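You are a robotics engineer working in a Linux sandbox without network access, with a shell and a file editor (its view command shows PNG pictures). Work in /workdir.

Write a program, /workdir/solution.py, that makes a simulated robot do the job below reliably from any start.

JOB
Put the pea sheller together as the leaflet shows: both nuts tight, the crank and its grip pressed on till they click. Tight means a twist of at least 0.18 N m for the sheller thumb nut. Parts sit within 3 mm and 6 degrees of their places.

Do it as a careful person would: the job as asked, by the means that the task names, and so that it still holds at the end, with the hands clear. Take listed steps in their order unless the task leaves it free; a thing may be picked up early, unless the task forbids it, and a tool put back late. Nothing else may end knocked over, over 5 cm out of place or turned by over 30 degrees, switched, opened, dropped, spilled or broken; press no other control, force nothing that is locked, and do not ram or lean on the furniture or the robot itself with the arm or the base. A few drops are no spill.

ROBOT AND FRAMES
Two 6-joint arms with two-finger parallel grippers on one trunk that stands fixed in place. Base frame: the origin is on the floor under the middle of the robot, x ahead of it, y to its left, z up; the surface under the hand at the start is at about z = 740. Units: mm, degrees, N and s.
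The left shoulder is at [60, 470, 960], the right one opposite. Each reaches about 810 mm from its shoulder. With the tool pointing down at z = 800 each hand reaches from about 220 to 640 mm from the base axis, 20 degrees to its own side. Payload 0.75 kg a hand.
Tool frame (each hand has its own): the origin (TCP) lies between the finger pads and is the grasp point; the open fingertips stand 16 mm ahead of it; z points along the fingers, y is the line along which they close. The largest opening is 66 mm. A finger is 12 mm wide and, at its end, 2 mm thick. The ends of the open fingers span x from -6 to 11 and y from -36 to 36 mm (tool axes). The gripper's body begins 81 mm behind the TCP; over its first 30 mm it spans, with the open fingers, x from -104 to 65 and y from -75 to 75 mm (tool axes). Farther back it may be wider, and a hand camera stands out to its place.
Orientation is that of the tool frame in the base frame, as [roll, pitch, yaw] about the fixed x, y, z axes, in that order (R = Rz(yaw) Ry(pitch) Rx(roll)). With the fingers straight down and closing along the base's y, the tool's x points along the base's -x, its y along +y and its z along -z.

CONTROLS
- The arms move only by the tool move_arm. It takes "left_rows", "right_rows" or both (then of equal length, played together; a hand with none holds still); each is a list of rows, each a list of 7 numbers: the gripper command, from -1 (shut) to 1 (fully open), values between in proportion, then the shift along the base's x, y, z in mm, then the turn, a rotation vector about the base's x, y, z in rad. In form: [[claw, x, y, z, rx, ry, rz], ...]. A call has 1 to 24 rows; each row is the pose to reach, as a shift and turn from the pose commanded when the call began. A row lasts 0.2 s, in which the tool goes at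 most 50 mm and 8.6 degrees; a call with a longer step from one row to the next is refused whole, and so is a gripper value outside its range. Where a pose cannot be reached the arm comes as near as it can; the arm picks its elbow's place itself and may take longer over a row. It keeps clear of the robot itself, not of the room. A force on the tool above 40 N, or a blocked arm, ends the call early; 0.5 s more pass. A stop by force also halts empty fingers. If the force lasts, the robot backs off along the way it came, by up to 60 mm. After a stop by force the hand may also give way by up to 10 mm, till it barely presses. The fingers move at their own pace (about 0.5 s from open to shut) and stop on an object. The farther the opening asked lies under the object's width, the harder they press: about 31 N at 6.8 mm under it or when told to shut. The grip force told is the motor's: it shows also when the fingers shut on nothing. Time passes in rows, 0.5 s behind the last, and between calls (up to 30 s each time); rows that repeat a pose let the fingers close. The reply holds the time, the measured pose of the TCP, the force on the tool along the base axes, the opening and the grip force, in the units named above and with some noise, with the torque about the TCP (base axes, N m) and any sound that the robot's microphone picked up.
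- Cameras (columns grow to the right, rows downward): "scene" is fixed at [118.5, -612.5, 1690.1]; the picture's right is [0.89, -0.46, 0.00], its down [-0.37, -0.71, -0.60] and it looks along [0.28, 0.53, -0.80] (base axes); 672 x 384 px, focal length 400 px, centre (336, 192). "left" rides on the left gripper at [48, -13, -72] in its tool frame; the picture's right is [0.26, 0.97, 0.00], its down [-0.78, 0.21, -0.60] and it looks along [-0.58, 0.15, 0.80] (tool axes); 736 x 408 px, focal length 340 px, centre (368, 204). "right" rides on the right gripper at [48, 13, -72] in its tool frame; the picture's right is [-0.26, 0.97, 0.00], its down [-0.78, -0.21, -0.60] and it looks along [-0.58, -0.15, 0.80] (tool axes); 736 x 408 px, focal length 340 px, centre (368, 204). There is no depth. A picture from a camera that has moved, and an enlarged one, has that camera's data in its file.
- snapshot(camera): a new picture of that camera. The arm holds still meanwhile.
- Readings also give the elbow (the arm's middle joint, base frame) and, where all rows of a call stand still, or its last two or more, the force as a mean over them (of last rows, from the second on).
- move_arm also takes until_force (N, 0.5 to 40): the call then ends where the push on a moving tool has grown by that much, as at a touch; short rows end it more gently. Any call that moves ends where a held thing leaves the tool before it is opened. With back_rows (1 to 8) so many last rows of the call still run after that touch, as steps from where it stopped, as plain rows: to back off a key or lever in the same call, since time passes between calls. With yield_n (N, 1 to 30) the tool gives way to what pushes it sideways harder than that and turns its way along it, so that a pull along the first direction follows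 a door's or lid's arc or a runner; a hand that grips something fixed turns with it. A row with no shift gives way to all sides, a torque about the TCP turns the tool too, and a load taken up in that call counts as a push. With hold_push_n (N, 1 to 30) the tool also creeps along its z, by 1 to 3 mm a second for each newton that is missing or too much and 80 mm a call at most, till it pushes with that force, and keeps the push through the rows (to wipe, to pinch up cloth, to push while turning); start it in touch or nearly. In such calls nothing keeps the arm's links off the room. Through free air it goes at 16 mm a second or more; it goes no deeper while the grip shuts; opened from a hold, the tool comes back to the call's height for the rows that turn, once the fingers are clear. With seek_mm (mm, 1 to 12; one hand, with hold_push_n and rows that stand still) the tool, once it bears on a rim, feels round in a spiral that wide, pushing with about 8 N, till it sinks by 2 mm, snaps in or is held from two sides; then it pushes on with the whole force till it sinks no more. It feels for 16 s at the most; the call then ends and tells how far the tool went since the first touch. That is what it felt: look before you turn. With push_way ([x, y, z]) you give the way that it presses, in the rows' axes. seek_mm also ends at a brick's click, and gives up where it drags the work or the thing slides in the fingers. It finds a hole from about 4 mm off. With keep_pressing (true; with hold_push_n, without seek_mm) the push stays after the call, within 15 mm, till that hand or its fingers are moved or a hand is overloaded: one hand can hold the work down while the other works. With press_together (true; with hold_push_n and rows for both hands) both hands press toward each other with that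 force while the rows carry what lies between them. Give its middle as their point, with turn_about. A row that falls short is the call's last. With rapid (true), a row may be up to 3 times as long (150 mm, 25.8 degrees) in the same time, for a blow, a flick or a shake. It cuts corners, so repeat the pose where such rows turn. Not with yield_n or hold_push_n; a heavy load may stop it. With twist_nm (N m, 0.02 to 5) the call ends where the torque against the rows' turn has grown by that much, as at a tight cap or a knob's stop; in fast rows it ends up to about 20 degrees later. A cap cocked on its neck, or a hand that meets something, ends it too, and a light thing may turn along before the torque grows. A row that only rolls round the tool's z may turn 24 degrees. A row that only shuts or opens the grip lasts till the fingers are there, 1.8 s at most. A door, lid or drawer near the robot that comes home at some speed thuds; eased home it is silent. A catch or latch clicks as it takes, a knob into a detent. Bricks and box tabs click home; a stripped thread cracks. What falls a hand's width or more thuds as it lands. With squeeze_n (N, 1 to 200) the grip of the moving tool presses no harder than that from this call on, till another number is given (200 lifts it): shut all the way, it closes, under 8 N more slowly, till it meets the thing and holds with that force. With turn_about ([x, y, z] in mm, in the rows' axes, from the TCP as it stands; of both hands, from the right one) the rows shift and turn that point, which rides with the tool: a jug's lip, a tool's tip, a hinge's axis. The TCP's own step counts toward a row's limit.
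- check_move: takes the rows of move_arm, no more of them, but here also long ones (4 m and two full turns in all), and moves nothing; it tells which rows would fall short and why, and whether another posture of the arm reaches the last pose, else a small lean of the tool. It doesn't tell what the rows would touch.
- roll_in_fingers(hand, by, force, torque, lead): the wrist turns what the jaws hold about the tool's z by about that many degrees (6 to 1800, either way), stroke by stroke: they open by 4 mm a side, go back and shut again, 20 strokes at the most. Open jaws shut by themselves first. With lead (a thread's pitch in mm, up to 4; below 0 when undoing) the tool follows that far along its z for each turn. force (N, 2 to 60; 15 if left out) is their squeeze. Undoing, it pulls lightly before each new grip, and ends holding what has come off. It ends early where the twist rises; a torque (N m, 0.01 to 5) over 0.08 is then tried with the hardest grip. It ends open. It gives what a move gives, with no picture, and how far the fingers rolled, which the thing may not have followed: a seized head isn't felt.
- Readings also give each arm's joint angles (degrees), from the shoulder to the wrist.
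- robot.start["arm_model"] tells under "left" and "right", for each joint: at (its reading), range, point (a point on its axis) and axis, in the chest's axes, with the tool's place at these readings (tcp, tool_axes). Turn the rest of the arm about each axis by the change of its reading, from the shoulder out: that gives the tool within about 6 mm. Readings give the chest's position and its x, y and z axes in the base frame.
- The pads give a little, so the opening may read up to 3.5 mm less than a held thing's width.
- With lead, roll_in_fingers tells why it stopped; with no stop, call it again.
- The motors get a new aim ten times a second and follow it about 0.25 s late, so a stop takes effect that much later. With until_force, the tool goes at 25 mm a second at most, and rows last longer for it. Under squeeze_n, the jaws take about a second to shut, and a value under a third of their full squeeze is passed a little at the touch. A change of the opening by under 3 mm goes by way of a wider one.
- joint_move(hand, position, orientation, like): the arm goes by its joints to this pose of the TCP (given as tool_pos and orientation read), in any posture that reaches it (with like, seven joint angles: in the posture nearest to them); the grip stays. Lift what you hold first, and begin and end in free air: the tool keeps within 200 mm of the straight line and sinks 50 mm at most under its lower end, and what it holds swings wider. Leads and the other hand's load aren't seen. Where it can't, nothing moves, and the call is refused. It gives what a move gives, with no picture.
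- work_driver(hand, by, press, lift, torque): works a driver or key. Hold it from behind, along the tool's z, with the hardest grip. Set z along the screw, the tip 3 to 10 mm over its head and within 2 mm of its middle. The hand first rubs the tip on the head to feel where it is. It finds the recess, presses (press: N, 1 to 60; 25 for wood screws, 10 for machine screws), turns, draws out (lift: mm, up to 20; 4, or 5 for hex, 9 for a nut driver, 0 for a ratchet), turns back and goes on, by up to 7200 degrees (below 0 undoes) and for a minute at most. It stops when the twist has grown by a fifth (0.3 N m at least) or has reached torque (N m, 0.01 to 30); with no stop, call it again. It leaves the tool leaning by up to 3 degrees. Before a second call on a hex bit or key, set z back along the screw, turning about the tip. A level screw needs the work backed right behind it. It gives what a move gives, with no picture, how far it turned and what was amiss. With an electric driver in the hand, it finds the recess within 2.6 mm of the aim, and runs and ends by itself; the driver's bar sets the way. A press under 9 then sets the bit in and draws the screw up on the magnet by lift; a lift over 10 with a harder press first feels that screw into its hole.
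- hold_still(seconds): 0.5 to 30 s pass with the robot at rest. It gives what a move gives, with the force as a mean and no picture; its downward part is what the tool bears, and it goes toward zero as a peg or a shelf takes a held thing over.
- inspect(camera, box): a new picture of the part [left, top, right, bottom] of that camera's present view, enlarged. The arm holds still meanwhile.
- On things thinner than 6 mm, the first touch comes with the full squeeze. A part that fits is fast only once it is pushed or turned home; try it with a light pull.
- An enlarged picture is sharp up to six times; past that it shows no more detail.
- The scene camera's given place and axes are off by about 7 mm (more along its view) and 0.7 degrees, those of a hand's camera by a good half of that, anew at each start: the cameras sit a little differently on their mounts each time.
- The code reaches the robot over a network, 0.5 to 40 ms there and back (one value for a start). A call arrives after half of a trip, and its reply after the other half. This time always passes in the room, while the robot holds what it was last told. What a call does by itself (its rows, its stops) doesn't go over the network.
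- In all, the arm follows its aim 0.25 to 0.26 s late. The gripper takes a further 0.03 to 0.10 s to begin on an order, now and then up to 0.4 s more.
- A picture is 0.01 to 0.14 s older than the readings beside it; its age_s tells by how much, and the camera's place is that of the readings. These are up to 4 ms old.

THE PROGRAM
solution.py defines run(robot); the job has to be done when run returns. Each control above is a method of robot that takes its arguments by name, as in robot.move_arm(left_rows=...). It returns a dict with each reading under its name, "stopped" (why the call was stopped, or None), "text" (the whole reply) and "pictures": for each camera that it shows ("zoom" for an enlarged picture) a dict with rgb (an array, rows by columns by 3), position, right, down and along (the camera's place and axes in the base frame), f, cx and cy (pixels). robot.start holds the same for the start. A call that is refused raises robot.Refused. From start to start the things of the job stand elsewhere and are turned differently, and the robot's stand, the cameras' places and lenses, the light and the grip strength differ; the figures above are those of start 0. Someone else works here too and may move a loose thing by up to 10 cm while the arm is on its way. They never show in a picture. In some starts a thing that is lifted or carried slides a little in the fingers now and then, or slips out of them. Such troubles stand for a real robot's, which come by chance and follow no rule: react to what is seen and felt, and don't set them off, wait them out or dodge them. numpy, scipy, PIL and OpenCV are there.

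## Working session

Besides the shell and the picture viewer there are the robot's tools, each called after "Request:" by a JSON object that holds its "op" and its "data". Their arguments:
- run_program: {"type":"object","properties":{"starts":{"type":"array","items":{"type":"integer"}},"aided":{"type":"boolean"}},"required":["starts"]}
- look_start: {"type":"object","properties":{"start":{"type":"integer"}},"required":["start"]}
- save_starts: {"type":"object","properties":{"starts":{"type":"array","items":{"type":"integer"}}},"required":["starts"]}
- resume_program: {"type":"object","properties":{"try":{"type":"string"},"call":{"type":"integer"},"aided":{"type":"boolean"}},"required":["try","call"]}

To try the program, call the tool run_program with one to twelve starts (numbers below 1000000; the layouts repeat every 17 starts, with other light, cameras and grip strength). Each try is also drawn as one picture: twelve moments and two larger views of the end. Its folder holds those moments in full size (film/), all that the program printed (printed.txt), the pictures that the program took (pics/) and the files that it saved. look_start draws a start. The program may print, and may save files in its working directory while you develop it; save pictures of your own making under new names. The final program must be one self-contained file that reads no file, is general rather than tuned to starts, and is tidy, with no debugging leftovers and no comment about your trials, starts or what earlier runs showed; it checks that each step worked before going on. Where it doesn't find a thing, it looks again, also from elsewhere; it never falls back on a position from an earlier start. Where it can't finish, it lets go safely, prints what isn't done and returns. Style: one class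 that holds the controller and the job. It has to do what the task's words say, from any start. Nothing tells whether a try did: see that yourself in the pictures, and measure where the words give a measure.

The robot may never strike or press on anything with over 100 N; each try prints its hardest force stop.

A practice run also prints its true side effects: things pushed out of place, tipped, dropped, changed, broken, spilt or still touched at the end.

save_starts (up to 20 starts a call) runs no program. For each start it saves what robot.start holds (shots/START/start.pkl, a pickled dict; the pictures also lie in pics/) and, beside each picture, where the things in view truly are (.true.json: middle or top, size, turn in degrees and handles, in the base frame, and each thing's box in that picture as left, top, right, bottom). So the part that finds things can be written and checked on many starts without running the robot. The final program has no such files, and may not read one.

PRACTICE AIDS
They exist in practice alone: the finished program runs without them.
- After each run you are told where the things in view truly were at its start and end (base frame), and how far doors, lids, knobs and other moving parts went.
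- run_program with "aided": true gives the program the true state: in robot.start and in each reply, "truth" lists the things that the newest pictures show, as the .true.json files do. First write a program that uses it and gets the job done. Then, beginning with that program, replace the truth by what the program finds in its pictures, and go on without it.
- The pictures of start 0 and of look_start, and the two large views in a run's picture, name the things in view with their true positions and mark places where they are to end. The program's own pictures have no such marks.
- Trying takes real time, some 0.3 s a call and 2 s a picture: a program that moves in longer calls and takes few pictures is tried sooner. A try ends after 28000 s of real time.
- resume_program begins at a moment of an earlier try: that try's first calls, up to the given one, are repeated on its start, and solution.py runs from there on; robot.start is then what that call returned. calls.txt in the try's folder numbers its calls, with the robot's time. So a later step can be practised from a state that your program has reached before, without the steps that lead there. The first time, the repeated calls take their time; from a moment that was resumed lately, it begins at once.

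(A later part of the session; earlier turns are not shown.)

```bash
cd /workdir && cat src/g_find.py; cat dev/dbg.py dev/full.py dev/res.py dev/off.py dev/sh.py
```

```text
    # ------------------------------------------------------------ telling how a part lies

    def ground(self, points, inset=0.0):
        """The height of the table, or of a board on it, under points."""
        boards = [place for name, (_, place) in self.furniture.items() if name.endswith("board")]
        return self.table + 9 * sum((np.abs(points - place[:3, 3])[..., :2] + inset < (160, 135)).all(-1) for place in boards)

    def guesses(self, kind, view, point, evidence, reach, leaning):
        """The poses near a point whose outlines suit the evidence best, lying flat or leaning."""
        small = kind.shape.radius < 45
        ups = kind.leanings(55 if small else 16, 18 if small else 15) if leaning and not kind.vague else kind.ups
        places = [pose(point - r @ kind.shape.centre, r) for r in kind.attitudes(ups, 15 if small else 10)]
        result = []
        for score, place in view.match(kind.shape, places, evidence, reach) if places else ():
            centre = apply(place, kind.shape.centre)
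            height = centre[2] - apply(place, kind.shape.corners)[:, 2].min()
            result.append((score, shifted(place, view.on_level(view.project(centre), self.table + 5 + height) - centre)))
        return result

    def judge(self, kind, view, place, evidence, others, reach=None):
        """Fits a pose to one picture; a pose that sinks into the ground counts for less."""
        loose = spread(8, 5 + 0.05 * kind.shape.radius)
        if kind.vague:
            upward = unit(place[2, :3] * (Z if abs(place[2, 2]) > 0.7 else X + Y))
            place = place @ pose(kind.shape.centre, swing(upward, place[2, :3])) @ pose(-kind.shape.centre)
            loose[:3, :3] *= np.outer(upward, upward) + 0.005 * np.eye(3)
        fit = view.fit(kind.shape, place, loose, others, reach=reach or 1.5 + 0.06 * kind.shape.radius, rounds=12)
        outline = max(view.match(kind.shape, [fit.pose], evidence, 0, 40)[0][0], 0)
        corners = apply(fit.pose, kind.shape.corners)
        tolerance = 2 + (0.01 + kind.shape.size_doubt) * (view.eye[2] - self.table)
        outline /= 1 + max((self.ground(corners, 8) - corners[:, 2]).max() / tolerance - 1, 0) ** 2
        depth = np.r_[0, 0, 0, 0.02 * apply(inv(fit.pose), view.eye)]
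        covariance = np.linalg.inv(np.linalg.inv(loose) + fit.information) + spread(0.3, 0.2) + np.outer(depth, depth)
        return Thing(kind, fit.pose, covariance, view, np.sqrt(fit.score * outline), (fit.score - 0.3) * fit.length * outline ** 2)

    def recognise(self, kinds, view, point, others=(), reach=None):
        """Ways in which a part of those kinds could lie near a point, the likeliest first."""
        evidence = {kind: view.evidence(kind.paints, others, point[2] - 5) for kind in kinds}
        found = []
        for leaning in (False, True)[:2 - all(kind.vague for kind in kinds)]:
            guesses = {kind: self.guesses(kind, view, point, evidence[kind], reach or 0.6 * kind.shape.radius, leaning)
                       for kind in kinds}
            least = max([0.4] + [0.82 * guessed[0][0] for guessed in guesses.values() if guessed])
            found += [self.judge(kind, view, place, evidence[kind], others)
                      for kind in kinds for score, place in guesses[kind][:12] if score > least]
            if not found:
                return []
            best = max(found, key=lambda thing: thing.merit)
            kinds = [best.kind]
            if best.kind.shape.radius > 45 and best.merit > 0.7:
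                break
        return sorted((thing for thing in found if thing.kind is best.kind), key=lambda thing: -thing.support)

    def examine(self, thing, view):
        """Looks for a part where it should lie, and weighs what is found against its last picture."""
        kind, others = thing.kind, self.bodies([thing])
        others += [body for body in self.screens(thing)[len(others):] if not view.unhidden(thing.corners, [body], False).all()]
        earlier, level = thing.view, thing.centre[2] - 5
        evidence = view.evidence(kind.paints, others, level)
        start = view.match(kind.shape, [thing.pose], evidence, 10, 40)[0][1]
        found = [self.judge(kind, view, start, evidence, others), *self.recognise([kind], view, thing.centre, others)[:4]]
        found = [new for new in found if new.merit > 0.44]
        if earlier is not None and found:
            evidence = earlier.evidence(kind.paints, others, level)
            for new in found:
                rays = unit([new.centre - view.eye, earlier.eye - thing.centre]).T
                along = np.linalg.solve(rays.T @ rays + 0.01 * np.eye(2), rays.T @ (thing.centre - new.centre))[0]
                old = self.judge(kind, earlier, shifted(new.pose, np.clip(along, -15, 15) * rays[:, 0]), evidence, others)
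                if old.merit > 0.5 and np.linalg.norm(old.centre - new.centre) < 20:
                    new.absorb(old.pose, old.covariance + spread(0.5, 1.2))
                    new.support, new.sightings = new.support + old.support, 2
        if found:
            vars(thing).update(vars(max(found, key=lambda new: new.support)))
            self.rest(thing)
        return bool(found)

    def rest(self, thing):
        """Uses the knowledge that a loose part lies on the table or on a board."""
        if "leaflet" not in self.furniture:
            return
        lowest = thing.corners[thing.corners[:, 2].argmin()]
        tilt = min(angle(thing.pose[:3, :3] @ twin[:3, :3] @ up, Z) for twin in thing.kind.twins for up in thing.kind.ups)
        level = min(self.ground(thing.centre), self.ground(lowest) if tilt > 2.5 else np.inf)
        gap = level - lowest[2] + 2 * (thing.kind in ROLLERS)
        upward = np.r_[0, 0, 0, thing.pose[2, :3]]
        variance = upward @ thing.covariance @ upward + 0.7 ** 2
        if gap ** 2 < 9 * variance:
            gain = thing.covariance @ upward / variance
            thing.pose, thing.covariance = nudge(thing.pose, gain * gap), thing.covariance - variance * np.outer(gain, gain)

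    def close_up(self, arm, thing):
        return self.look(arm, thing.centre, 1.6 * thing.shape.radius + 45)

    # ------------------------------------------------------------ surveying the table

    def missing(self):
        kinds = [thing.kind for thing in self.things]
        return [kind for kind in dict.fromkeys(KIT) if kinds.count(kind) < KIT.count(kind)]

    def scan(self, arm, view):
        """Looks closely at each patch of paint that no known thing explains, and at things seen only once."""
        for thing in [thing for thing in self.things if thing.sightings < 2 and thing.seat is None]:
            if (view.shows(thing.corners, self.bodies([thing])).mean() > 0.9 and view.scale(thing.centre) > 0.6
                    and (thing.view is None or angle(thing.view.eye - thing.centre, view.eye - thing.centre) > 15)
                    and not self.examine(thing, self.close_up(arm, thing))):
                self.things.remove(thing)
        known = len(self.things)
        for paint, point, extent in view.blobs(self.bodies(), self.table + 14):
            kinds = [kind for kind in dict.fromkeys(KIT) if kind.paints[0] == paint and 0.7 < extent / kind.shape.radius < 3.2]
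            if (kinds and view.scale(point) > 0.55 and (point[:2] > self.top[0] - 10).all() and (point[:2] < self.top[1]).all()
                    and view.unhidden(point[None] - 12 * unit(point - view.eye) - 14 * Z, self.bodies()[known:])[0]
                    and not any(thing.shape.distance(apply(inv(thing.pose), [point]))[0] < 8 for thing in self.things)):
                found = self.recognise(kinds, self.look(arm, point, 1.3 * extent + 50), point, self.bodies())
                if found and found[0].merit > 0.55:
                    self.things.append(found[0])
                    self.rest(found[0])

    def spot_frame(self, view):
        """The pose of the frame with all that is mounted on it, searched for afresh in one picture; or None."""
        seats = [thing.seat for thing in self.things if thing.seat is not None]
        shape = Shape(FRAME.shape.pieces + [piece.moved(seat.place) for seat in seats for piece in seat.kind.shape.pieces], 3.0)
        evidence = (view.evidence(FRAME.paints) + view.evidence(FRAME.paints + [seat.kind.paints[0] for seat in seats])) / 2
        points = [point for paint, point, extent in view.blobs((), self.table + 70, False) if paint == "blue" and extent > 100][:2]
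        facing, fits = 0, [Fit(None)]
        if self.frame is not None:
            facing, points = heading(self.frame[:3, 0]), points[:1] + [apply(self.frame, shape.centre)]
        rotations = [turn(Z, facing + degrees) for degrees in range(-90, 90, 5)]
        for point, depth in itertools.product(points, (0.9, 0.95, 1, 1.05, 1.1)):
            places = [pose(view.eye + depth * (point - view.eye) - r @ shape.centre, r) for r in rotations]
            for _, place in view.match(shape, places, evidence, 90, 30)[:3]:
                fits.append(view.fit(shape, place, spread(5, 30), reach=12, rounds=21))
        best = max(fits, key=lambda fit: fit.score * min(fit.length, 600))
        return best.pose if best.score > 0.33 else None

    def find_frame(self, arm):
        """Finds the frame where it was last seen or else afresh, trying several viewpoints."""
        last = [] if self.frame is None else [self.frame[:2, 3]]
        for x, y in last + [(470, 70), (420, 180), (420, -40), (560, 70), (350, 70)]:
            if self.lookout(arm, np.array([x, y, self.table + 30]), 360, 25, -40 * arm.side):
                view, others = self.look(arm), self.bodies([FRAME])
                if last:
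                    self.doubt_frame(1, 3)
                    if self.sight_frame(arm, view, others) is not None:
                        return
                seen = self.spot_frame(view)
                if seen is not None:
                    self.frame = pose((*seen[:2, 3], self.table), turn(Z, heading(seen[:3, 0])))
                    self.doubt_frame(5, 30)
                    if self.sight_frame(arm, view, self.bodies([FRAME]), seen) is not None:
                        return
        raise Setback("the frame wasn't found")

    def study_frame(self, arm):
        """Calibrates an arm on the frame from several sides; tells how much better the studs fit than turned about."""
        shape, sightings, agreement = Shape(studs(), 1.0), 0, 0.0
        for azimuth, slant in ((-40, 30), (-100, 35), (30, 30), (170, 15), (-70, 20), (0, 20), (-140, 25), (-30, 45)):
            if sightings == 4 or not self.lookout(arm, apply(self.frame, (0, 0, 60)), 290, slant, azimuth * arm.side):
                continue
            view = self.look(arm)
            if self.sight_frame(arm, view, guess=self.spot_frame(view) if sightings == 0 else None) is not None:
                sightings += 1
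                if sightings > 2:
                    view = self.look(arm, apply(self.frame, (0, 0, 150)), 130)
                    scores = [view.fit(shape, self.frame @ twin, spread(0.3, 1)).score for twin in FRAME.twins]
                    agreement += scores[0] - scores[1]
        if sightings < 3:
            raise Setback("the %s camera didn't see the frame well" % arm.name)
        return agreement

    def sweep_table(self, arm, cells, seen, times, azimuth=None, searching=False):
        """Looks over the cells on an arm's side till each has been seen that often; gives the pictures."""
        near = np.linalg.norm(cells[:, None] - cells, axis=2)
        ours = (cells[:, 1] - 40) * arm.side > 0
        views = []
        while True:
            gain = (near < 140) @ (np.maximum(times - seen, 0) ** 2 * ours) * (seen < times) * ours
            if gain.max() < (2 if searching else 5) or searching and not self.missing():
                return views
            target = gain.argmax()
            seen[near[target] < 45] += 1
            if self.lookout(arm, cells[target], 370, 20 if azimuth is None else 30, azimuth):
                views.append(self.look(arm))
                self.scan(arm, views[-1])
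                if searching:
                    self.weed()
                seen += views[-1].shows(cells + 15 * Z, self.bodies()[-1:], 25) & (np.linalg.norm(cells - views[-1].eye, axis=1) < 560)

    def cells(self):
        """Points all over the table, but for those under the frame and the leaflet."""
        xs, ys = (np.arange(low + 15, high, 35) for low, high in self.top.T)
        cells = np.array([(x, y, self.table) for x in xs for y in ys])
        for shape, place in [(FRAME.shape, self.frame), *([self.furniture["leaflet"]] if "leaflet" in self.furniture else [])]:
            cells = cells[shape.distance(apply(inv(place), cells + Z)) > 0]
        return cells

    def mosaic(self, views, xs, ys, height):
        """The colours on a level, put together from several pictures; NaN where none shows them."""
        points = np.stack([*np.meshgrid(xs, ys, indexing="ij"), np.full((len(xs), len(ys)), height)], -1)
        total = np.zeros(points.shape)
        for view in views:
            free = ~view.covered([(FRAME.shape, self.frame)], 3)
            layers = np.dstack([chroma(view.rgb) - view.wood, np.ones_like(free)]).astype(np.float32) * free[..., None]
            nearness = (300 / np.linalg.norm(points - view.eye, axis=2)) ** 8
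            total += cv2.remap(layers, view.project(points).astype(np.float32), None, cv2.INTER_NEAREST) * nearness[..., None]
        return np.where(total[..., 2:] > 1e-5, total[..., :2] / (total[..., 2:] + 1e-12), np.nan)

    @staticmethod
    def lay(values, length, width, yaw=0.0):
        """For each 2 mm cell, how much higher the values are inside than outside the near edge and
        the sides of a rectangle whose near edge is centred there."""
        half = int(max(length, width / 2) / 2) + 25
        grid = 2.0 * np.stack(np.mgrid[-half:half + 1, -half:half + 1], -1) @ turn(Z, yaw)[:2, :2]
        depth = np.minimum(grid[..., 0], width / 2 - np.abs(grid[..., 1]))
        template = np.clip(depth, -1, 1) * (np.abs(depth) < 16) * (grid[..., 0] < length)
        known = np.isfinite(values).astype(np.float32)
        inside, outside = (np.maximum(sign * template, 0).astype(np.float32) for sign in (1, -1))
        means = [cv2.filter2D(np.nan_to_num(values).astype(np.float32), -1, band, borderType=cv2.BORDER_CONSTANT)
                 / (cv2.filter2D(known, -1, band, borderType=cv2.BORDER_CONSTANT) + 0.1 * band.sum()) for band in (inside, outside)]
        return means[0] - means[1]

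    @staticmethod
    def step(places, profile, low, high):
        """Where between low and high a profile rises most."""
        rise = np.convolve(profile, np.repeat([1.0, -1.0], 6), "same")
        return places[np.where((places > low) & (places < high), np.nan_to_num(rise), -9).argmax()] - 1

    def map_furniture(self, views):
        """Finds the two boards, the table's edges and the leaflet; a wall runs along the left edge."""
< truncated lines 230-262 >
...inv(place), [thing.centre]))[0] > 0
                    and [other.kind for other in kept].count(thing.kind) < KIT.count(thing.kind)):
                kept.append(thing)
        self.things = kept

    def search(self, rounds=4):
        """Looks where parts got lost and then over the table, from a new side each round, till none is missing."""
        haunts, self.haunts = self.haunts, []
        for azimuth, point in itertools.product((None, 60, -60), haunts):
            arm = self.arms[int(point[1] < 40)]
            if self.missing() or any(thing.sightings < 2 and np.linalg.norm(thing.centre - point) < 150
                                     for thing in self.things if thing.seat is None):
                self.park(self.other(arm))
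                if self.lookout(arm, point, 340, 20 if azimuth is None else 30, azimuth):
                    self.scan(arm, self.look(arm))
                    self.weed()
        cells = self.cells()
        for azimuth in (None, 60, -60, 150)[:rounds]:
            seen = np.zeros(len(cells))
            for arm in self.arms:
                if self.missing():
                    self.park(self.other(arm))
                    self.sweep_table(arm, cells, seen, 1, azimuth, searching=True)

    def survey(self):
        """Calibrates both arms and finds the frame, the furniture and the parts."""
        left, right = self.arms
        for arm in self.arms:
            self.calibrate_mount(arm, self.view(arm, self.robot.start["pictures"][arm.name]))
        self.park(right)
        self.find_frame(left)
        agreement = self.study_frame(left)
        self.park(left)
        if agreement + self.study_frame(right) < 0:
            about = np.eye(36)
            about[30:, 30:] = adjoint(FRAME.twins[1])
            self.frame, self.doubt = self.frame @ FRAME.twins[1], about @ self.doubt @ about.T
        cells = self.cells()
        middling = np.abs(cells[:, 1] - self.frame[1, 3])
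        seen = 1.0 * (cells[:, 0] > 650) * (1 + (middling < 150)) + (middling > 520) + (cells[:, 0] < 280)
        views = self.sweep_table(right, cells, seen, 2)
        self.park(right)
        views += self.sweep_table(left, cells, seen, 2)
        self.map_furniture(views)
        self.weed()
        for thing in self.things:
            self.rest(thing)
            if thing.kind in ROLLERS:
                self.furniture[thing.kind.name + " cradles"] = (CRADLES, pose(thing.pose[:3, 3], turn(Z, heading(thing.pose[:3, 2]) + 90)))
        self.search()
import pickle, time, traceback, sys
np.set_printoptions(precision=1,suppress=True,linewidth=200)
OUT=open('o.txt','w')
TRUTHS=[]
class G: calls=0; job=None; truth=None
def log(*a): print(*[round(float(x),2) if isinstance(x,(float,np.floating)) else x for x in a],file=OUT,flush=True)
DEG=np.array([57.3,57.3,57.3,1,1,1])
class Counted:
    def __init__(s,r): s.r=r; s.start=r.start; s.Refused=r.Refused
    def __getattr__(s,n):
        f=getattr(s.r,n)
        def g(**k):
            G.calls+=1; r=f(**k)
            if r.get('truth') and r.get('pictures'): G.truth=r['truth']; TRUTHS.append((G.calls,r['truth']))
            return r
        return g
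def light(v): return dict(pic=dict(rgb=cv2.imencode('.jpg',v.rgb,[cv2.IMWRITE_JPEG_QUALITY,95,cv2.IMWRITE_JPEG_SAMPLING_FACTOR,cv2.IMWRITE_JPEG_SAMPLING_FACTOR_444])[1],f=v.f,cx=v.middle[0]+.5,cy=v.middle[1]+.5),camera=v.camera,tool=v.fingers[0][1],wood=v.wood)
MOVES=[]; SHOTS=[]
def wrap(name,after=None,before=None):
    f=getattr(PeaSheller,name)
    def g(self,*a,**k):
        x=before(self,*a,**k) if before else None
        r=f(self,*a,**k)
        if after: after(self,r,x,*a,**k)
        return r
    setattr(PeaSheller,name,g)
def now(j): return '[%d %.0fs]'%(G.calls,j.reply['t'])
def tilt(T): return round(angle(T[:3,2],Z),1)
def _f(j,r,x,arm,path,pace=1.0,free=True,**o): MOVES.append(dict(h=arm.name,q0=x[0],a0=x[1],sag=x[2],path=np.atleast_2d(path)[-2:],q1=arm.joints,a1=arm.aim.copy(),off=arm.offsets,free=free,load=arm.load.kind.name if arm.load else None,force=arm.force,t=j.reply['t'],call=G.calls))
wrap('follow',_f,lambda j,arm,*a,**k:(arm.joints,arm.aim.copy(),arm.sag.copy()))
def _l(j,v,x,arm,point=None,field=None):
    fr=sys._getframe(2); by=[]
    while fr and len(by)<3:
        if fr.f_code.co_name not in ('g','close_up'): by.append(fr.f_code.co_name)
        fr=fr.f_back
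    v.index=len(SHOTS); SHOTS.append(dict(light(v),h=arm.name,point=point,width=arm.width,t=j.reply['t'],call=G.calls,by=by,q=arm.told_joints,frame=j.frame,fits=[],hold=arm.hold,load=arm.load.kind.name if arm.load else None))
wrap('look',_l)
_fit=View.fit
NAMES={id(k.shape):k.name for k in KIT+[FRAME]}
def fit(self,shape,place,*a,**k):
    r=_fit(self,shape,place,*a,**k); G.fit=r; G.view=getattr(self,'index',None)
    if G.view is not None and G.view<len(SHOTS) and id(shape) in NAMES: SHOTS[G.view]['fits'].append((NAMES[id(shape)],place,r.pose,r.score,r.length))
    return r
View.fit=fit
def hook(name,fmt,before=None):
    if hasattr(PeaSheller,name): wrap(name,lambda j,r,x,*a,**k:log(now(j),name,*fmt(j,r,x,*a,**k)),before)
hook('prepare',lambda j,r,x,th,**k:(th.kind.name,r.arm.name,'at',th.centre,'moved',th.centre-x,'tilt',tilt(th.pose),'m',th.merit,'w',r.grasp.width,'way',r.grasp.tool[:3,2],'spot',None if r.spot is None else r.spot[:3,3],'v',len(SHOTS)-1),lambda j,th,**k:th.centre)
hook('pick',lambda j,r,x,th,p:('width',p.arm.width,'fit',G.fit.score,G.fit.length,th.centre-x,'hold-nom',offset(inv(p.arm.hold),inv(inv(p.tool)@G.pose0))*DEG),lambda j,th,p:(setattr(G,'pose0',th.pose),th.centre)[1])
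def _gd(j,arm,x):
    pad=pose((3.5,0,10)); return offset(pad,arm.hold@inv(x)@pad)*DEG
hook('gauge',lambda j,r,x,arm:(r.score,round(r.length),'d',_gd(j,arm,x),'w',arm.width,'v',len(SHOTS)-1),lambda j,arm:arm.hold)
wrap('sight_frame',lambda j,r,x,arm,*a,**k:log(now(j),'  sight',G.fit.score,round(G.fit.length),None if r is None else (offset(x,r)*DEG),'v',len(SHOTS)-1) if 'leaflet' in j.furniture else None,lambda j,*a,**k:j.frame)
if 0: hook('push',lambda j,r,x,arm,tool,way,most:('short',r,'err',(arm.tool-tool)[:3,3]@j.frame[:3,:3],offset(tool,arm.tool)[:3]*57.3,'F',arm.force,'calls',G.calls-x),lambda j,*a:G.calls)
wrap('settle',lambda j,r,x,arm,tool,spot=(0,0,10),*a,**k:log(now(j),'  settle',r,(apply(arm.tool,spot)-apply(tool,spot))@j.frame[:3,:3],offset(tool,arm.tool)[:3]*57.3,'n',G.calls-x) if arm.load or not r else None,lambda j,*a,**k:G.calls)
def true_of(j,seat):
    T=G.truth
    if not T: return ''
    T=T.get('things',T) if isinstance(T,dict) else T
    fr=[t for c,x in TRUTHS for t in (x.get('things',x) if isinstance(x,dict) else x) if t['name']=='sheller frame']
    if not fr: return ''
    fr=fr[-1]; F=pose(np.array(fr['centre'])-(0,0,82.5),turn(Z,fr['yaw']))
    want=apply(seat.place,seat.kind.shape.centre); key=seat.kind.name.split()
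    c=[(np.linalg.norm(apply(inv(F),t['centre'])-want),t) for t in T if all(k in t['name'] for k in key)]
    if not c: return 'none'
    t=min(c,key=lambda p:p[0])[1]
    return 'TRUE %s yaw %d tilt %d %s'%(apply(inv(F),t['centre'])-want,wrapped(t['yaw']-fr['yaw']),t['tilt'],{k:v for k,v in t.items() if k not in('name','centre','size','yaw','tilt','foot_top_z','box')} or '')
hook('misfit',lambda j,r,x,arm,seat:(seat.kind.name,r[0].score,round(r[0].length),r[1]*DEG,true_of(j,seat),'v',len(SHOTS)-1))
hook('tow',lambda j,r,x,fr,p:(len(p),'from',x[:3,3],heading(x[:3,0]),'goal',fr[-1][:3,3],heading(fr[-1][:3,0]),'got',j.frame[:3,3],heading(j.frame[:3,0])),lambda j,*a:j.frame)
def _c(j,r,x,control,**k):
    extra=[l for l in r['text'].split('\n') if not l.startswith(('left_','right_','chest','t:','truth')) and 'joints allow' not in l and 'stops so far' not in l and 'torque grew' not in l]
    if extra: log(now(j),'!!',control,str(extra)[:200])
wrap('call',_c)
def _r(j,s):
    log(now(j),'SETBACK',s,'v',len(SHOTS)-1,[f.name for f in traceback.extract_tb(s.__traceback__) if f.name not in('g',)]); G.press=None; mark(j,'setback')
wrap('recover',before=_r)
_route=PeaSheller.route
def route(j,arm,goal,*a,**k):
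    try: return _route(j,arm,goal,*a,**k)
    except Setback:
        log(now(j),'ROUTE',arm.name,list(arm.joints.round(2)),list(goal.round(2)),j.clearance(arm,[arm.joints,goal])); mark(j,'route'); raise
PeaSheller.route=route
wrap('install',before=lambda j,seat:mark(j,seat.kind.name))
wrap('site_frame',before=lambda j:(mark(j,'surveyed'),log('missing',[k.name for k in j.missing()])))
wrap('leave',before=lambda j:mark(j,'leave'))
hook('feed',lambda j,r,x,arm,tool,way,stages:(r,(arm.tool-tool)[:3,3]@j.frame[:3,:3],offset(tool,arm.tool)[:3]*57.3,'calls',G.calls-x),lambda j,*a:G.calls)
_roll=PeaSheller.roll
hook('roll',lambda j,r,x,arm,deg,*a,**k:(round(deg),r,'J6',arm.joints[5],'at',apply(inv(j.frame),arm.tool[:3,3]),'tilt',180-tilt(arm.tool),'F',arm.force,'M',j.reply[arm.name+'_moment'],'w',arm.width,j.reply[arm.name+'_finger_force']) if deg>0 else ('back',arm.joints[5],apply(inv(j.frame),arm.tool[:3,3])))
hook('sight_crank',lambda j,r,x,arm,seen:(r.score,r.length,'pin at',j.steps[10][0].place[:3,3],offset(seen@j.steps[9][0].place,r.pose)*DEG,'v',len(SHOTS)-1))
def _p(j,r,x,arm,path,pace=1.0,free=True,**o):
    if getattr(G,'press',None) is not None: log(now(j),'   pressing',(arm.tool-G.press)[:3,3]@j.frame[:3,:3],offset(G.press,arm.tool)[:3]*57.3,'F',arm.force@j.frame[:3,:3],'w',arm.width)
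wrap('follow',_p)
wrap('press_home',lambda j,*a:setattr(G,'press',None),lambda j,arm,seat,tool:setattr(G,'press',tool))
def dump(name,x): pickle.dump(x,open(name+".pkl","wb"))
SHAPES=dict(BOARD=BOARD,BOARD_RIM=BOARD_RIM,CRADLES=CRADLES,LEAFLET=LEAFLET)
def freeze(j):
    seats=[s for st in j.steps for s in st]
    th=[dict(name=t.kind.name,pose=t.pose,cov=t.covariance,merit=t.merit,support=t.support,sightings=t.sightings,seat=seats.index(t.seat) if t.seat else None,view=getattr(t.view,'index',None),pic=light(t.view) if t.view is not None and t.seat is None else None) for t in j.things]
    arms=[{k:(j.things.index(v) if k=='load' and v is not None else v) for k,v in vars(a).items()} for a in j.arms]
    furn={k:(next((n for n,x in SHAPES.items() if x is s),None) or [p.corners for p in s.solids],T) for k,(s,T) in j.furniture.items()}
    rest={k:v for k,v in vars(j).items() if k not in('robot','arms','things','furniture','steps','reply','mishaps')}
    return dict(places=[s.place for s in seats],done=[s.done for s in seats],things=th,arms=arms,furn=furn,rest=rest,calls=G.calls,t=j.reply['t'],start={k:(v if k!='pictures' else {n:dict(p,rgb=cv2.imencode('.png',p['rgb'])[1]) for n,p in v.items() if n!='scene'}) for k,v in j.robot.start.items() if k!='truth'} if G.first else None)
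def unshot(s):
    p=dict(s['pic']); p['rgb']=cv2.imdecode(p['rgb'],1); v=View(p,s['camera'],s['wood']); v.fingers=[(finger_shape(round(s.get('width',66),1)),s['tool'])]; return v
def thaw(robot,st,start):
    reply=robot.start; robot.start=dict(start,pictures={n:dict(p,rgb=cv2.imdecode(p['rgb'],1)) for n,p in start['pictures'].items()})
    j=PeaSheller(robot); vars(j).update(st['rest']); K={k.name:k for k in KIT}; seats=[s for x in j.steps for s in x]
    for t in st['things']:
        th=Thing(K[t['name']],t['pose'],t['cov'],unshot(t['pic']) if t['pic'] else None,t['merit'],t['support']); th.sightings=t['sightings']; j.things.append(th)
        if t['seat'] is not None: th.seat=seats[t['seat']]; th.seat.thing=th
    for a,d in zip(j.arms,st['arms']):
        vars(a).update(d); a.told_joints=d['told_joints']; a.load=None if d['load'] is None else j.things[d['load']]
    j.furniture={k:(SHAPES[s] if isinstance(s,str) else Shape([Piece(c,[(c[0],c[1])]) for c in s],100),T) for k,(s,T) in st['furn'].items()}
    j.furniture['stand']=PeaSheller(robot).furniture['stand']; j.mishaps=[]
    for s,p in zip(seats,st.get('places',())): s.place=p
    for s,d in zip(seats,st.get('done',[s.thing is not None for s in seats])): s.done=d
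    j.reply=dict(reply,t=st['t']); G.calls=st['calls']; return j
G.first=True; STATES={}
def mark(j,name):
    st=freeze(j)
    if G.first: STATES['start']=st['start']; G.first=False
    STATES[G.calls]=dict(st,name=name,start=None); log('=====',now(j),name,'cpu %.0f wall %.0f'%(time.process_time()-G.c0,time.time()-G.t0))
def begin(robot,resume=None):
    G.t0,G.c0=time.time(),time.process_time(); robot=Counted(robot)
    if resume:
        S=pickle.load(open('/workdir/runs/%s/states.pkl'%resume[0],'rb')); G.job=thaw(robot,S[resume[1]],S['start']); STATES['start']=S['start']; G.first=False
    else: G.job=PeaSheller(robot)
    return G.job
def finish(j):
    mark(j,'end'); dump('shots',SHOTS); dump('moves',MOVES); dump('states',STATES); dump('truths',TRUTHS)
hook('hook_in',lambda j,r,x,arm,place:(r,'roller at',apply(inv(j.frame),(arm.tool@arm.hold)[:3,3]),'axis',(j.frame[:3,:3].T@(arm.tool@arm.hold)[:3,2])*57.3,'F',arm.force@j.frame[:3,:3]))
hook('withdraw',lambda j,r,x,arm,seat:('calls',G.calls-x),lambda j,*a:G.calls)
def run(robot):
    j=begin(robot)
    try: j.work()
    except Exception: log(traceback.format_exc()); print('CRASH')
    finish(j)
import glob
def find_state(robot):
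    for d in sorted(glob.glob('/workdir/runs/*_start*'),reverse=True):
        try: S=pickle.load(open(d+'/states.pkl','rb'))
        except Exception: continue
        for k,s in S.items():
            if k!='start' and abs(s['t']-robot.start['t'])<float(globals().get('DT',0.06)) and all(np.abs(a['told_joints']-np.delete(robot.start[a['name']+'_joint angles'],2)*a['signs']).max()<0.5 for a in s['arms']): return d.split('/')[-1],k
def run(robot):
    R=find_state(robot); log(R,robot.start['t']); j=begin(robot,R)
    try:
        for seat in [s for s in itertools.chain(*j.steps) if not s.done][:COUNT]: j.install(seat)
    except Exception: log(traceback.format_exc())
    finish(j)
COUNT=2; DT=30
exec(open('/workdir/dev/vis.py').read())
_d=open('/workdir/dev/dbg.py').read()
class G: calls=0; first=False
SHAPES=dict(BOARD=BOARD,BOARD_RIM=BOARD_RIM,CRADLES=CRADLES,LEAFLET=LEAFLET)
exec(_d[_d.index('def unshot'):_d.index('G.first=True; STATES')])
class R0: start={'t':0}
def state(run,call=None):
    S=load('/workdir/runs/'+run,'states')
    if call is None: print({k:v['name'] for k,v in S.items() if k!='start'}); call=max(k for k in S if k!='start')
    return thaw(R0(),S[call],S['start'])
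def tilt(T): return round(angle(T[:3,2],Z),1)
# usage: sh.py run idx... ; draws last fit (red) and its start (green)
exec(open('/workdir/dev/vis.py').read())
KINDS['frame']=FRAME
ims=[]; args=sys.argv[1:]; sc=float(os.environ.get('SC',0.6)); nc=int(os.environ.get('NC',3))
for a in args:
    if not a.lstrip('-').isdigit(): S=load('runs/'+a,'shots'); continue
    s=S[int(a)]; v=shot(s); items=[]; txt='%s %s'%(a,s['by'][0])
    if s['fits'] and not os.environ.get('RAW'):
        n,p0,p1,score,l=max(s['fits'],key=lambda f:f[3]); items=[(KINDS[n].shape,p1)]; txt+=' %s %.2f'%(n,score)
    ims.append(draw(v,items,sc=sc,txt=txt))
sheet(ims,nc)
```

```bash
cd /workdir && grep -n -v "   sight" runs/030_start51/o.txt | sed -n '/=====.*crank/,$p' | cut -c1-220 | head -120
```

```text
212:===== [911 1150s] crank cpu 200 wall 2424
213:[915 1160s] prepare crank right at [ 380.  -376.1  764.1] moved [ 0.1 -0.5  0.3] tilt 0.8 m 0.74 w 24 way [ 0.  0. -1.] spot [ 343.3 -187.2  749.5] v 271
214:[924 1172s] pick width 21.8 fit 0.63 532.5 [-0.2 -0.6 -1. ] hold-nom [ 0.  -0.1  0.   0.2 -0.  -0.7]
215:[925 1172s] gauge 0.64 455 d [-0.6  0.9  0.2 -1.  -0.1  0.8] w 21.8 v 273
216:[928 1180s] gauge 0.63 453 d [ 0.7 -0.9 -0.1 -0.4 -0.1  0.6] w 21.8 v 274
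217:[929 1182s]   settle True [ 1.1  0.  -1.1] [ 0.1 -0.1 -0.2] n 0
218:[937 1194s] prepare crank left at [ 361.  -204.2  763.9] moved [-0.4 -0.1  2.3] tilt 0.5 m 0.75 w 24 way [ 0.7  0.  -0.7] spot None v 275
219:[947 1211s] pick width 22.3 fit 0.62 368.25 [-0.2  1.8 -1. ] hold-nom [-0.  -0.8  0.  -0.2  0.   0.6]
220:[948 1211s] gauge 0.66 217 d [-0.  -0.9 -0.6 -1.8  0.1  2.9] w 22.3 v 277
222:[952 1222s] gauge 0.67 215 d [ 0.5  0.2 -0.2  0.  -0.   0.3] w 22.3 v 279
223:[956 1226s]   settle True [ 0.7 -0.3  0.4] [ 0.1 -0.   0.1] n 3
224:[961 1238s] feed False [15.6 -4.2 -1. ] [ 0.2 -0.4  0.5] calls 5
225:[966 1243s] withdraw calls 5
227:[968 1243s] gauge 0.69 210 d [-0.5  1.3  0.4 -0.1  0.1 -0.2] w 22.3 v 281
228:[971 1246s]   settle True [ 0.2  0.2 -0.2] [-0.  -0.4  0.1] n 2
229:[975 1250s] feed True [ 4.3 -1.1 -0.1] [-0.2 -0.1  0. ] calls 4
230:[976 1251s]    pressing [ 0.9 -1.  -1.4] [ 0.1 -0.2  0.2] F [2.9 2.6 0.6] w 22.3
231:[977 1252s]    pressing [-1.5 -0.9 -1. ] [ 0.2 -0.4  0.1] F [ 5.1  2.4 -2.5] w 22.3
232:[978 1253s] !! move_arm ['heard: snap']
233:[978 1253s]    pressing [-2.5 -0.4 -1.8] [ 0.1 -0.3  0.1] F [13.2  5.2  4.9] w 22.3
235:[984 1257s] sight_crank 0.62 378.0 pin at [91.  -0.2 21. ] [ 0.2  0.2 -0.   0.1 -1.3 -1.2] v 283
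236:[985 1257s] misfit crank 0.64 374 [ 0.3  0.8  0.2  0.5 -1.4 -1.2]  v 284
237:===== [985 1257s] crank grip cpu 219 wall 2609
238:[989 1266s] prepare crank grip right at [ 266.8 -387.5  760.5] moved [ 0.8  0.4 -0.2] tilt 0.4 m 0.85 w 19 way [-0.5  0.  -0.9] spot [478.6 -15.5 740.5] v 285
239:[998 1276s] pick width 18.9 fit 0.68 188.4 [ 0.4 -0.1 -0.1] hold-nom [-0.  -0.7 -0.  -0.3  0.  -0.4]
240:[999 1276s] gauge 0.78 130 d [ 0.2 -0.7  0.1 -0.2 -0.   0.2] w 18.9 v 287
241:[1001 1282s] gauge 0.64 131 d [ 0.  -0.2 -0.  -0.2 -0.  -0.1] w 18.9 v 288
242:[1003 1285s]   settle True [-0.   1.4 -1.4] [ 0.6 -0.3 -0. ] n 1
243:[1012 1299s] prepare crank grip left at [480.1 -13.8 760.5] moved [ 0.6 -0.2 -0.3] tilt 0.5 m 0.6 w 19 way [-0.7  0.  -0.7] spot None v 289
244:[1024 1311s] pick width 18.5 fit 0.7 292.2 [-0.   0.1 -0. ] hold-nom [-0.   0.6 -0.   0.5  0.   0.6]
245:[1025 1311s] gauge 0.7 208 d [ 0.   0.1  0.1  0.2  0.  -0. ] w 18.5 v 291
247:[1029 1321s] sight_crank 0.6 90.0 pin at [91.  26.3 28.2] [ 0.4  0.   0.   0.2 -1.1 -0.5] v 293
248:[1030 1321s] gauge 0.64 209 d [-0.1 -0.4 -0.1 -0.  -0.  -0.1] w 18.4 v 294
249:[1031 1326s]   settle True [-0.1  0.1  0.1] [-0.   0.2  0.2] n 0
250:[1033 1328s] feed True [ 5.4 -0.3 -0.7] [ 0.1 -0.   0.1] calls 2
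251:[1034 1329s]    pressing [-0.8 -1.3 -1.1] [0.1 0.  0.2] F [1.7 3.  1.5] w 18.4
252:[1035 1330s]    pressing [-2.9  0.  -1.1] [-0.1  0.3 -0.3] F [-1.  -1.3 -3. ] w 18.4
253:[1036 1331s]    pressing [-5.8  0.6 -0.4] [ 0.1  0.1 -0.1] F [ 1.9  1.1 -0.4] w 18.4
254:[1037 1332s]    pressing [-8.8 -0.9 -0. ] [0.  0.  0.2] F [2.1 3.4 1.5] w 18.4
255:[1038 1333s]    pressing [-11.6  -0.4  -0.6] [-0.  -0.  -0.1] F [3.3 3.3 2.5] w 18.4
256:[1039 1334s]    pressing [-14.8  -0.6  -1.1] [-0.  -0.  -0.1] F [2.6 3.2 2.3] w 18.4
257:[1040 1335s]    pressing [-15.6  -1.5  -0.8] [-0.1  0.3  0.1] F [ 6.9  5.9 -0.2] w 18.4
258:[1041 1336s]    pressing [-15.9  -1.7  -1. ] [-0.2  0.3  0.2] F [12.7  4.2  5.1] w 18.4
259:[1043 1338s]    pressing [-4.9 -2.2 -1.4] [0.2 0.7 0.3] F [-2.4 -3.6 -3.8] w 18.4
260:[1045 1339s]    pressing [ 3.5 -3.3 -2.1] [0.3 0.6 0.2] F [-2.9 -3.1 -3.7] w 18.4
261:[1046 1340s]    pressing [ 6.4 -4.  -2.7] [0.1 0.6 0.3] F [-2.4 -3.7 -4. ] w 18.4
262:[1047 1341s]    pressing [13.4 -3.6 -1.2] [0.4 0.7 0.2] F [-2.4 -3.6 -3. ] w 18.4
263:[1048 1342s]    pressing [15.1 -4.3 -1.2] [0.3 0.7 0.3] F [-1.9 -2.7 -3.8] w 18.4
264:[1049 1343s]    pressing [23.1 -3.7 -2. ] [0.1 0.7 0.3] F [-3.2 -4.2 -3.6] w 18.4
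265:[1050 1343s]    pressing [25.  -2.7 -1.3] [0.1 0.6 0.3] F [-2.  -4.4 -3.9] w 18.4
266:[1051 1344s]    pressing [32.6 -3.5 -1.4] [0.1 0.6 0.3] F [-2.4 -3.1 -5. ] w 18.4
267:[1052 1345s]    pressing [35.4 -2.4 -0.5] [0.5 0.9 0.4] F [-1.3 -2.4 -3.1] w 18.4
268:[1052 1345s] withdraw calls 9
269:[1052 1345s] SETBACK the crank grip didn't click v 294 ['install', 'fit_part', 'mount', 'press_home']
270:===== [1052 1345s] setback cpu 231 wall 2792
271:[1053 1345s] gauge 0.66 209 d [-0.1  0.1 -0.1  0.1 -0.  -0.1] w 18.4 v 295
272:[1054 1345s] gauge 0.67 209 d [ 0.1  0.   0.   0.  -0.  -0. ] w 18.4 v 296
273:[1057 1353s] gauge 0.7 208 d [-0.   0.3 -0.   0.1  0.   0. ] w 18.4 v 297
274:[1058 1354s]   settle True [ 0.6 -0.4 -0.9] [ 0.1  0.1 -0.1] n 0
276:[1068 1366s] prepare crank grip left at [365.4 165.3 760.5] moved [ 0.4  0.2 -0.5] tilt 0.4 m 0.75 w 19 way [-0.7  0.  -0.7] spot None v 299
277:[1075 1379s] pick width 17.7 fit 0.58 304.8 [ 0.2  0.7 -0.5] hold-nom [-0.   0.1 -0.  -0.5 -0.  -0. ]
278:[1076 1379s] gauge 0.56 185 d [-0.4 -0.2  0.6 -1.   0.1  0.1] w 17.7 v 301
279:[1080 1389s] sight_crank 0.21 72.0 pin at [91.  26.3 28.2] [  0.    0.  -26.8  -0.    0.   -0.4] v 303
280:[1081 1389s] gauge 0.67 181 d [ 0.3  0.  -0.5 -0.3  0.1  0.5] w 17.7 v 304
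281:[1082 1391s]   settle True [ 0.2  0.2 -0.4] [ 0.   0.1 -0.2] n 0
282:[1084 1393s] feed True [ 5.1  0.4 -0.7] [-0.1  0.3  0.1] calls 2
283:[1085 1394s]    pressing [-0.3 -0.3  0.4] [-0.  -0.1 -0. ] F [1.6 2.4 0.3] w 17.7
284:[1086 1395s]    pressing [-3.4 -0.3 -1.3] [0.1 0.  0.2] F [2.2 3.  2.3] w 17.7
285:[1087 1396s]    pressing [-6.1 -0.8 -0.3] [ 0.2 -0.1  0.1] F [ 1.8  0.7 -2. ] w 17.7
286:[1088 1398s]    pressing [-9.5 -0.4  0. ] [0.1 0.1 0.1] F [2.  3.2 2.1] w 17.7
287:[1089 1398s]    pressing [-11.6  -1.   -1.3] [-0.   0.1 -0.1] F [2.  2.6 2.6] w 17.7
288:[1090 1400s]    pressing [-14.4  -0.5  -0.2] [ 0.  -0.1  0.1] F [ 0.6  1.  -2.7] w 18.1
289:[1091 1401s]    pressing [-18.5  -1.7  -0.3] [ 0.4  0.2 -0.1] F [1.8 1.  2. ] w 18.1
290:[1092 1402s]    pressing [-20.3   0.1  -0.8] [-0.1  0.  -0.1] F [4.2 3.2 1.9] w 18.1
291:[1094 1404s]    pressing [-12.4  -0.1   0.1] [-0.3  0.1  0.4] F [-2.4 -3.4 -5. ] w 18.1
292:[1096 1406s]    pressing [-3.3 -0.1  0.6] [-0.2  0.1  0.6] F [-2.6 -2.9 -4. ] w 18.1
293:[1097 1406s]    pressing [-0.9 -0.2  1.8] [-0.2  0.1  0.7] F [-2.8 -3.1 -3.8] w 18.1
294:[1098 1407s]    pressing [ 8.5 -0.7  1.1] [-0.1  0.2  0.6] F [-2.4 -3.3 -3.3] w 18.1
295:[1099 1408s]    pressing [11.3 -0.5  1.6] [-0.1  0.2  0.7] F [-2.8 -2.5 -4.7] w 18.1
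296:[1100 1409s]    pressing [20.9 -0.6  1.9] [-0.1  0.2  0.7] F [-1.8 -1.8 -4.1] w 18.1
297:[1101 1410s]    pressing [22.8  0.2  1.2] [-0.3  0.3  1. ] F [-0.4 -0.2  0.3] w 18.1
298:[1102 1412s]    pressing [32.  -0.6  1.2] [-0.5  0.2  0.7] F [-1.7 -3.9 -3.9] w 18.1
299:[1103 1413s]    pressing [34.9 -0.9  1.4] [-0.3  0.1  0.6] F [-2.2 -3.2 -3.3] w 18.1
300:[1103 1413s] withdraw calls 9
301:[1103 1413s] SETBACK the crank grip didn't click v 304 ['install', 'fit_part', 'mount', 'press_home']
302:===== [1103 1413s] setback cpu 239 wall 2898
303:[1104 1413s] gauge 0.67 185 d [ 0.  -0.  -0.  -0.1 -0.   0.1] w 18.1 v 305
304:[1105 1413s] gauge 0.66 184 d [ 0.  0. -0. -0. -0.  0.] w 18.1 v 306
305:[1108 1421s] gauge 0.66 187 d [-0.1  0.   0.2 -0.1  0.   0. ] w 18.1 v 307
306:[1110 1424s]   settle True [-0.1 -0.2 -0.4] [-0.3 -0.4 -0. ] n 1
308:[1119 1436s] prepare crank grip left at [336.2 211.3 769.5] moved [-0.3 -0.6  0.7] tilt 0.5 m 0.76 w 19 way [-0.7  0.  -0.7] spot None v 309
309:[1128 1447s] pick width 18.4 fit 0.71 303.6 [-0.3 -1.1 -0.4] hold-nom [ 0.   0.5 -0.   0.2  0.  -0.2]
310:[1129 1447s] gauge 0.65 200 d [-0.  -0.3  0.1 -0.7  0.1  0.7] w 18.4 v 311
311:[1133 1455s] sight_crank 0.21 91.5 pin at [91.  26.3 28.2] [-0.1 -0.1 16.7  0.   0.  -0.2] v 313
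312:[1134 1455s] gauge 0.67 196 d [ 0.1  0.  -0.2 -0.1  0.1  0.1] w 18.4 v 314
313:[1136 1457s]   settle True [-0.6 -0.   0.2] [0.1 0.4 0. ] n 1
314:[1139 1461s] feed True [ 5.4 -0.4 -1. ] [-0.1 -0.   0.1] calls 3
315:[1140 1462s]    pressing [-0.3 -1.2  1. ] [0.  0.3 0.3] F [1.8 2.4 0.5] w 18.4
316:[1141 1463s]    pressing [-2.5  0.  -1.5] [-0.1  0.1  0.1] F [2.2 3.  2.9] w 18.4
317:[1142 1464s]    pressing [-5.6 -0.7 -0.5] [0.  0.  0.1] F [ 0.8  0.4 -3.7] w 18.4
318:[1143 1465s]    pressing [-10.2  -2.2   1.7] [0.1 0.3 0.2] F [1.9 2.  0.7] w 18.4
319:[1144 1466s]    pressing [-11.9   0.2  -0.6] [-0.1  0.1  0.1] F [1.9 1.3 2.1] w 18.4
320:[1145 1467s]    pressing [-14.7   0.2  -0.7] [ 0.1 -0.2  0.2] F [ 1.9  1.  -0.9] w 18.4
321:[1146 1468s]    pressing [-17.1   0.5  -1.1] [-0.1 -0.   0. ] F [2.8 2.1 3.1] w 18.4
322:[1147 1469s]    pressing [-20.4   0.1  -0. ] [-0.1  0.2  0.1] F [2.5 1.5 0.9] w 18.4
323:[1149 1471s]    pressing [-10.3  -0.1   0.2] [-0.2  0.4  0.3] F [-2.2 -2.8 -3.8] w 18.4
324:[1151 1473s]    pressing [-0.7 -0.3  0.3] [-0.6  0.7  0.4] F [-2.9 -2.7 -3.6] w 18.4
325:[1152 1474s]    pressing [ 1.4 -1.   0.2] [-0.5  0.4  0.7] F [-2.3 -2.5 -3.4] w 18.4
326:[1153 1475s]    pressing [10.3  0.3  0.7] [-0.5  0.4  0.6] F [-2.8 -3.7 -3.2] w 18.4
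327:[1154 1475s]    pressing [12.8 -0.6  0.8] [-0.5  0.4  0.6] F [-2.2 -3.  -4.1] w 18.4
328:[1155 1476s]    pressing [21.4  0.4  0.6] [-0.5  0.5  0.7] F [-2.6 -2.2 -2.7] w 18.4
329:[1156 1477s]    pressing [24.3 -0.6  0.6] [-0.4  0.5  0.6] F [-2.6 -2.4 -4. ] w 18.4
330:[1157 1478s]    pressing [33.  -1.2  0.6] [-0.3  0.7  0.8] F [-2.6 -3.4 -3.5] w 18.4
331:[1158 1479s]    pressing [36.3 -0.8 -0. ] [-0.6  0.2  0.7] F [-2.4 -2.2 -3.3] w 18.4
332:[1158 1479s] withdraw calls 9
333:[1158 1479s] SETBACK the crank grip didn't click v 314 ['install', 'fit_part', 'mount', 'press_home']
334:===== [1158 1479s] setback cpu 246 wall 3027
335:[1159 1479s] gauge 0.68 196 d [ 0. -0. -0. -0. -0.  0.] w 18.4 v 315
336:[1160 1479s] gauge 0.67 196 d [-0. -0.  0.  0.  0.  0.] w 18.4 v 316
337:[1163 1489s] gauge 0.55 194 d [-0.4 -0.6  0.7  0.1 -0.  -0.4] w 18.4 v 317
```

```bash
cd /workdir && grep -h sight_crank runs/030_start*/o.txt | cut -c1-200 | head -0; for s in 42 43 44 45 47 48 49 50 52 53 63; do echo == $s; grep -h "sight_crank\|SETBACK.*click" runs/030_start$s/o.txt | cut -c1-160; done
```

```text
== 42
== 43
[1171 1614s] sight_crank 0.56 345.75 pin at [91.   0.2 21. ] [-0.3  0.4  0.   0.2  1.1 -1.2] v 363
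[1192 1640s] sight_crank 0.55 220.5 pin at [ 91.  -23.9  26.8] [-0.5 -0.1 -0.   0.1  1.1 -0.1] v 369
[1219 1670s] SETBACK the crank grip didn't click v 370 ['install', 'fit_part', 'mount', 'press_home']
[1251 1709s] sight_crank 0.62 333.75 pin at [91.   2.6 21.1] [-0.1  0.   0.   0.4  0.4 -0. ] v 379
[1269 1733s] sight_crank 0.59 186.0 pin at [91.   4.5 21.2] [-0.1 -0.3  0.   0.1  0.4 -1.2] v 382
== 44
[1087 1444s] sight_crank 0.6 379.5 pin at [91. -0. 21.] [ 0.1  0.3 -0.  -0.1 -0.5 -1.5] v 323
[1127 1515s] sight_crank 0.74 138.75 pin at [91.  -0.8 21. ] [ 0.2  0.2 -0.  -0.2  0.  -0.9] v 333
[1139 1526s] sight_crank 0.56 328.5 pin at [91.  -0.9 21. ] [ 0.2 -0.3 -0.   0.3 -0.8 -0.5] v 336
== 45
[1038 1394s] sight_crank 0.66 484.5 pin at [91.   0.8 21. ] [-0.   0.   0.  -0.2  0.7 -0.1] v 264
[1059 1425s] sight_crank 0.77 134.25 pin at [91.   1.3 21. ] [ 0.   0.3  0.  -0.1  0.  -1.1] v 270
[1079 1444s] sight_crank 0.54 332.25 pin at [91.   2.5 21.1] [-0.1 -0.1  0.   0.3  0.6 -0.4] v 273
== 47
[1008 1315s] sight_crank 0.72 538.5 pin at [91.  -0.9 21. ] [-0.1  0.1 -0.  -0.   0.5 -0.3] v 292
[1025 1336s] sight_crank 0.67 387.0 pin at [91.  -1.1 21. ] [-0.2  0.1 -0.   0.5  0.7 -0.4] v 298
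[1041 1349s] sight_crank 0.64 315.75 pin at [91.   0.8 21. ] [-0.   0.1  0.   0.4  0.4  0.2] v 301
== 48
[1087 1475s] sight_crank 0.63 486.0 pin at [91.  -0.3 21. ] [ 0.3  0.2 -0.  -0.2 -0.8 -0.1] v 315
[1136 1546s] sight_crank 0.82 98.25 pin at [91.  -1.1 21. ] [ 0.1  0.1 -0.   0.1 -0.   0.4] v 325
[1152 1560s] sight_crank 0.49 336.0 pin at [91.  -2.3 21. ] [ 0.1 -0.2 -0.   0.5 -0.9 -2.2] v 328
== 49
[1180 1594s] sight_crank 0.66 538.5 pin at [91.   0.3 21. ] [-0.3  0.2  0.  -0.3  1.2 -0.5] v 323
[1195 1613s] sight_crank 0.53 342.0 pin at [91.   0.5 21. ] [-0.2  0.2  0.   0.5  0.4 -0.3] v 329
[1214 1634s] sight_crank 0.62 308.25 pin at [91.   4.2 21.2] [-0.   0.1  0.   0.3 -0.4 -0. ] v 332
== 50
[898 1178s] sight_crank 0.72 538.5 pin at [91.   0.2 21. ] [-0.3  0.1  0.   0.1  1.   0.4] v 242
[914 1199s] sight_crank 0.55 167.25 pin at [91.   0.8 21. ] [-0.   0.1  0.   0.3  0.3 -0.1] v 248
[929 1211s] sight_crank 0.65 222.75 pin at [91.   1.6 21. ] [-0.2  0.2  0.   0.3  0.4  0.4] v 251
== 52
[824 1059s] sight_crank 0.7 541.5 pin at [91.   0.6 21. ] [-0.4  0.1  0.   0.2  0.9  0.5] v 223
[842 1085s] sight_crank 0.57 276.0 pin at [91.   0.4 21. ] [-0.2  0.2 -0.   0.4  0.8  0.2] v 229
[862 1103s] sight_crank 0.58 321.75 pin at [91.   3.1 21.1] [-0.1  0.   0.   0.3  0.6  0.4] v 232
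== 53
[1168 1536s] sight_crank 0.64 481.5 pin at [91.   1.2 21. ] [ 0.1  0.2  0.   0.2  0.2 -0. ] v 360
[1186 1562s] sight_crank 0.54 130.5 pin at [91.   1.1 21. ] [-0.2  0.1 -0.   0.7  0.9  0. ] v 366
[1201 1576s] sight_crank 0.51 189.75 pin at [91.   2.5 21.1] [-0.2  0.2  0.   0.6  1.3  0.7] v 369
== 63
[969 1312s] sight_crank 0.63 483.0 pin at [91.  1. 21.] [0.1 0.2 0.  0.4 0.5 0.5] v 275
[996 1361s] sight_crank 0.79 81.75 pin at [91.   1.6 21. ] [ 0.1  0.1  0.  -0.1  0.  -0.7] v 284
[1011 1374s] sight_crank 0.57 326.25 pin at [91.   0.9 21. ] [-0.2 -0.4 -0.   0.4  0.8 -0.2] v 287
```

```bash
cd /workdir && SC=0.7 NC=3 python3 dev/sh.py 030_start51 283 293 303 030_start43 363 369 379
```

```text
(no output)
```

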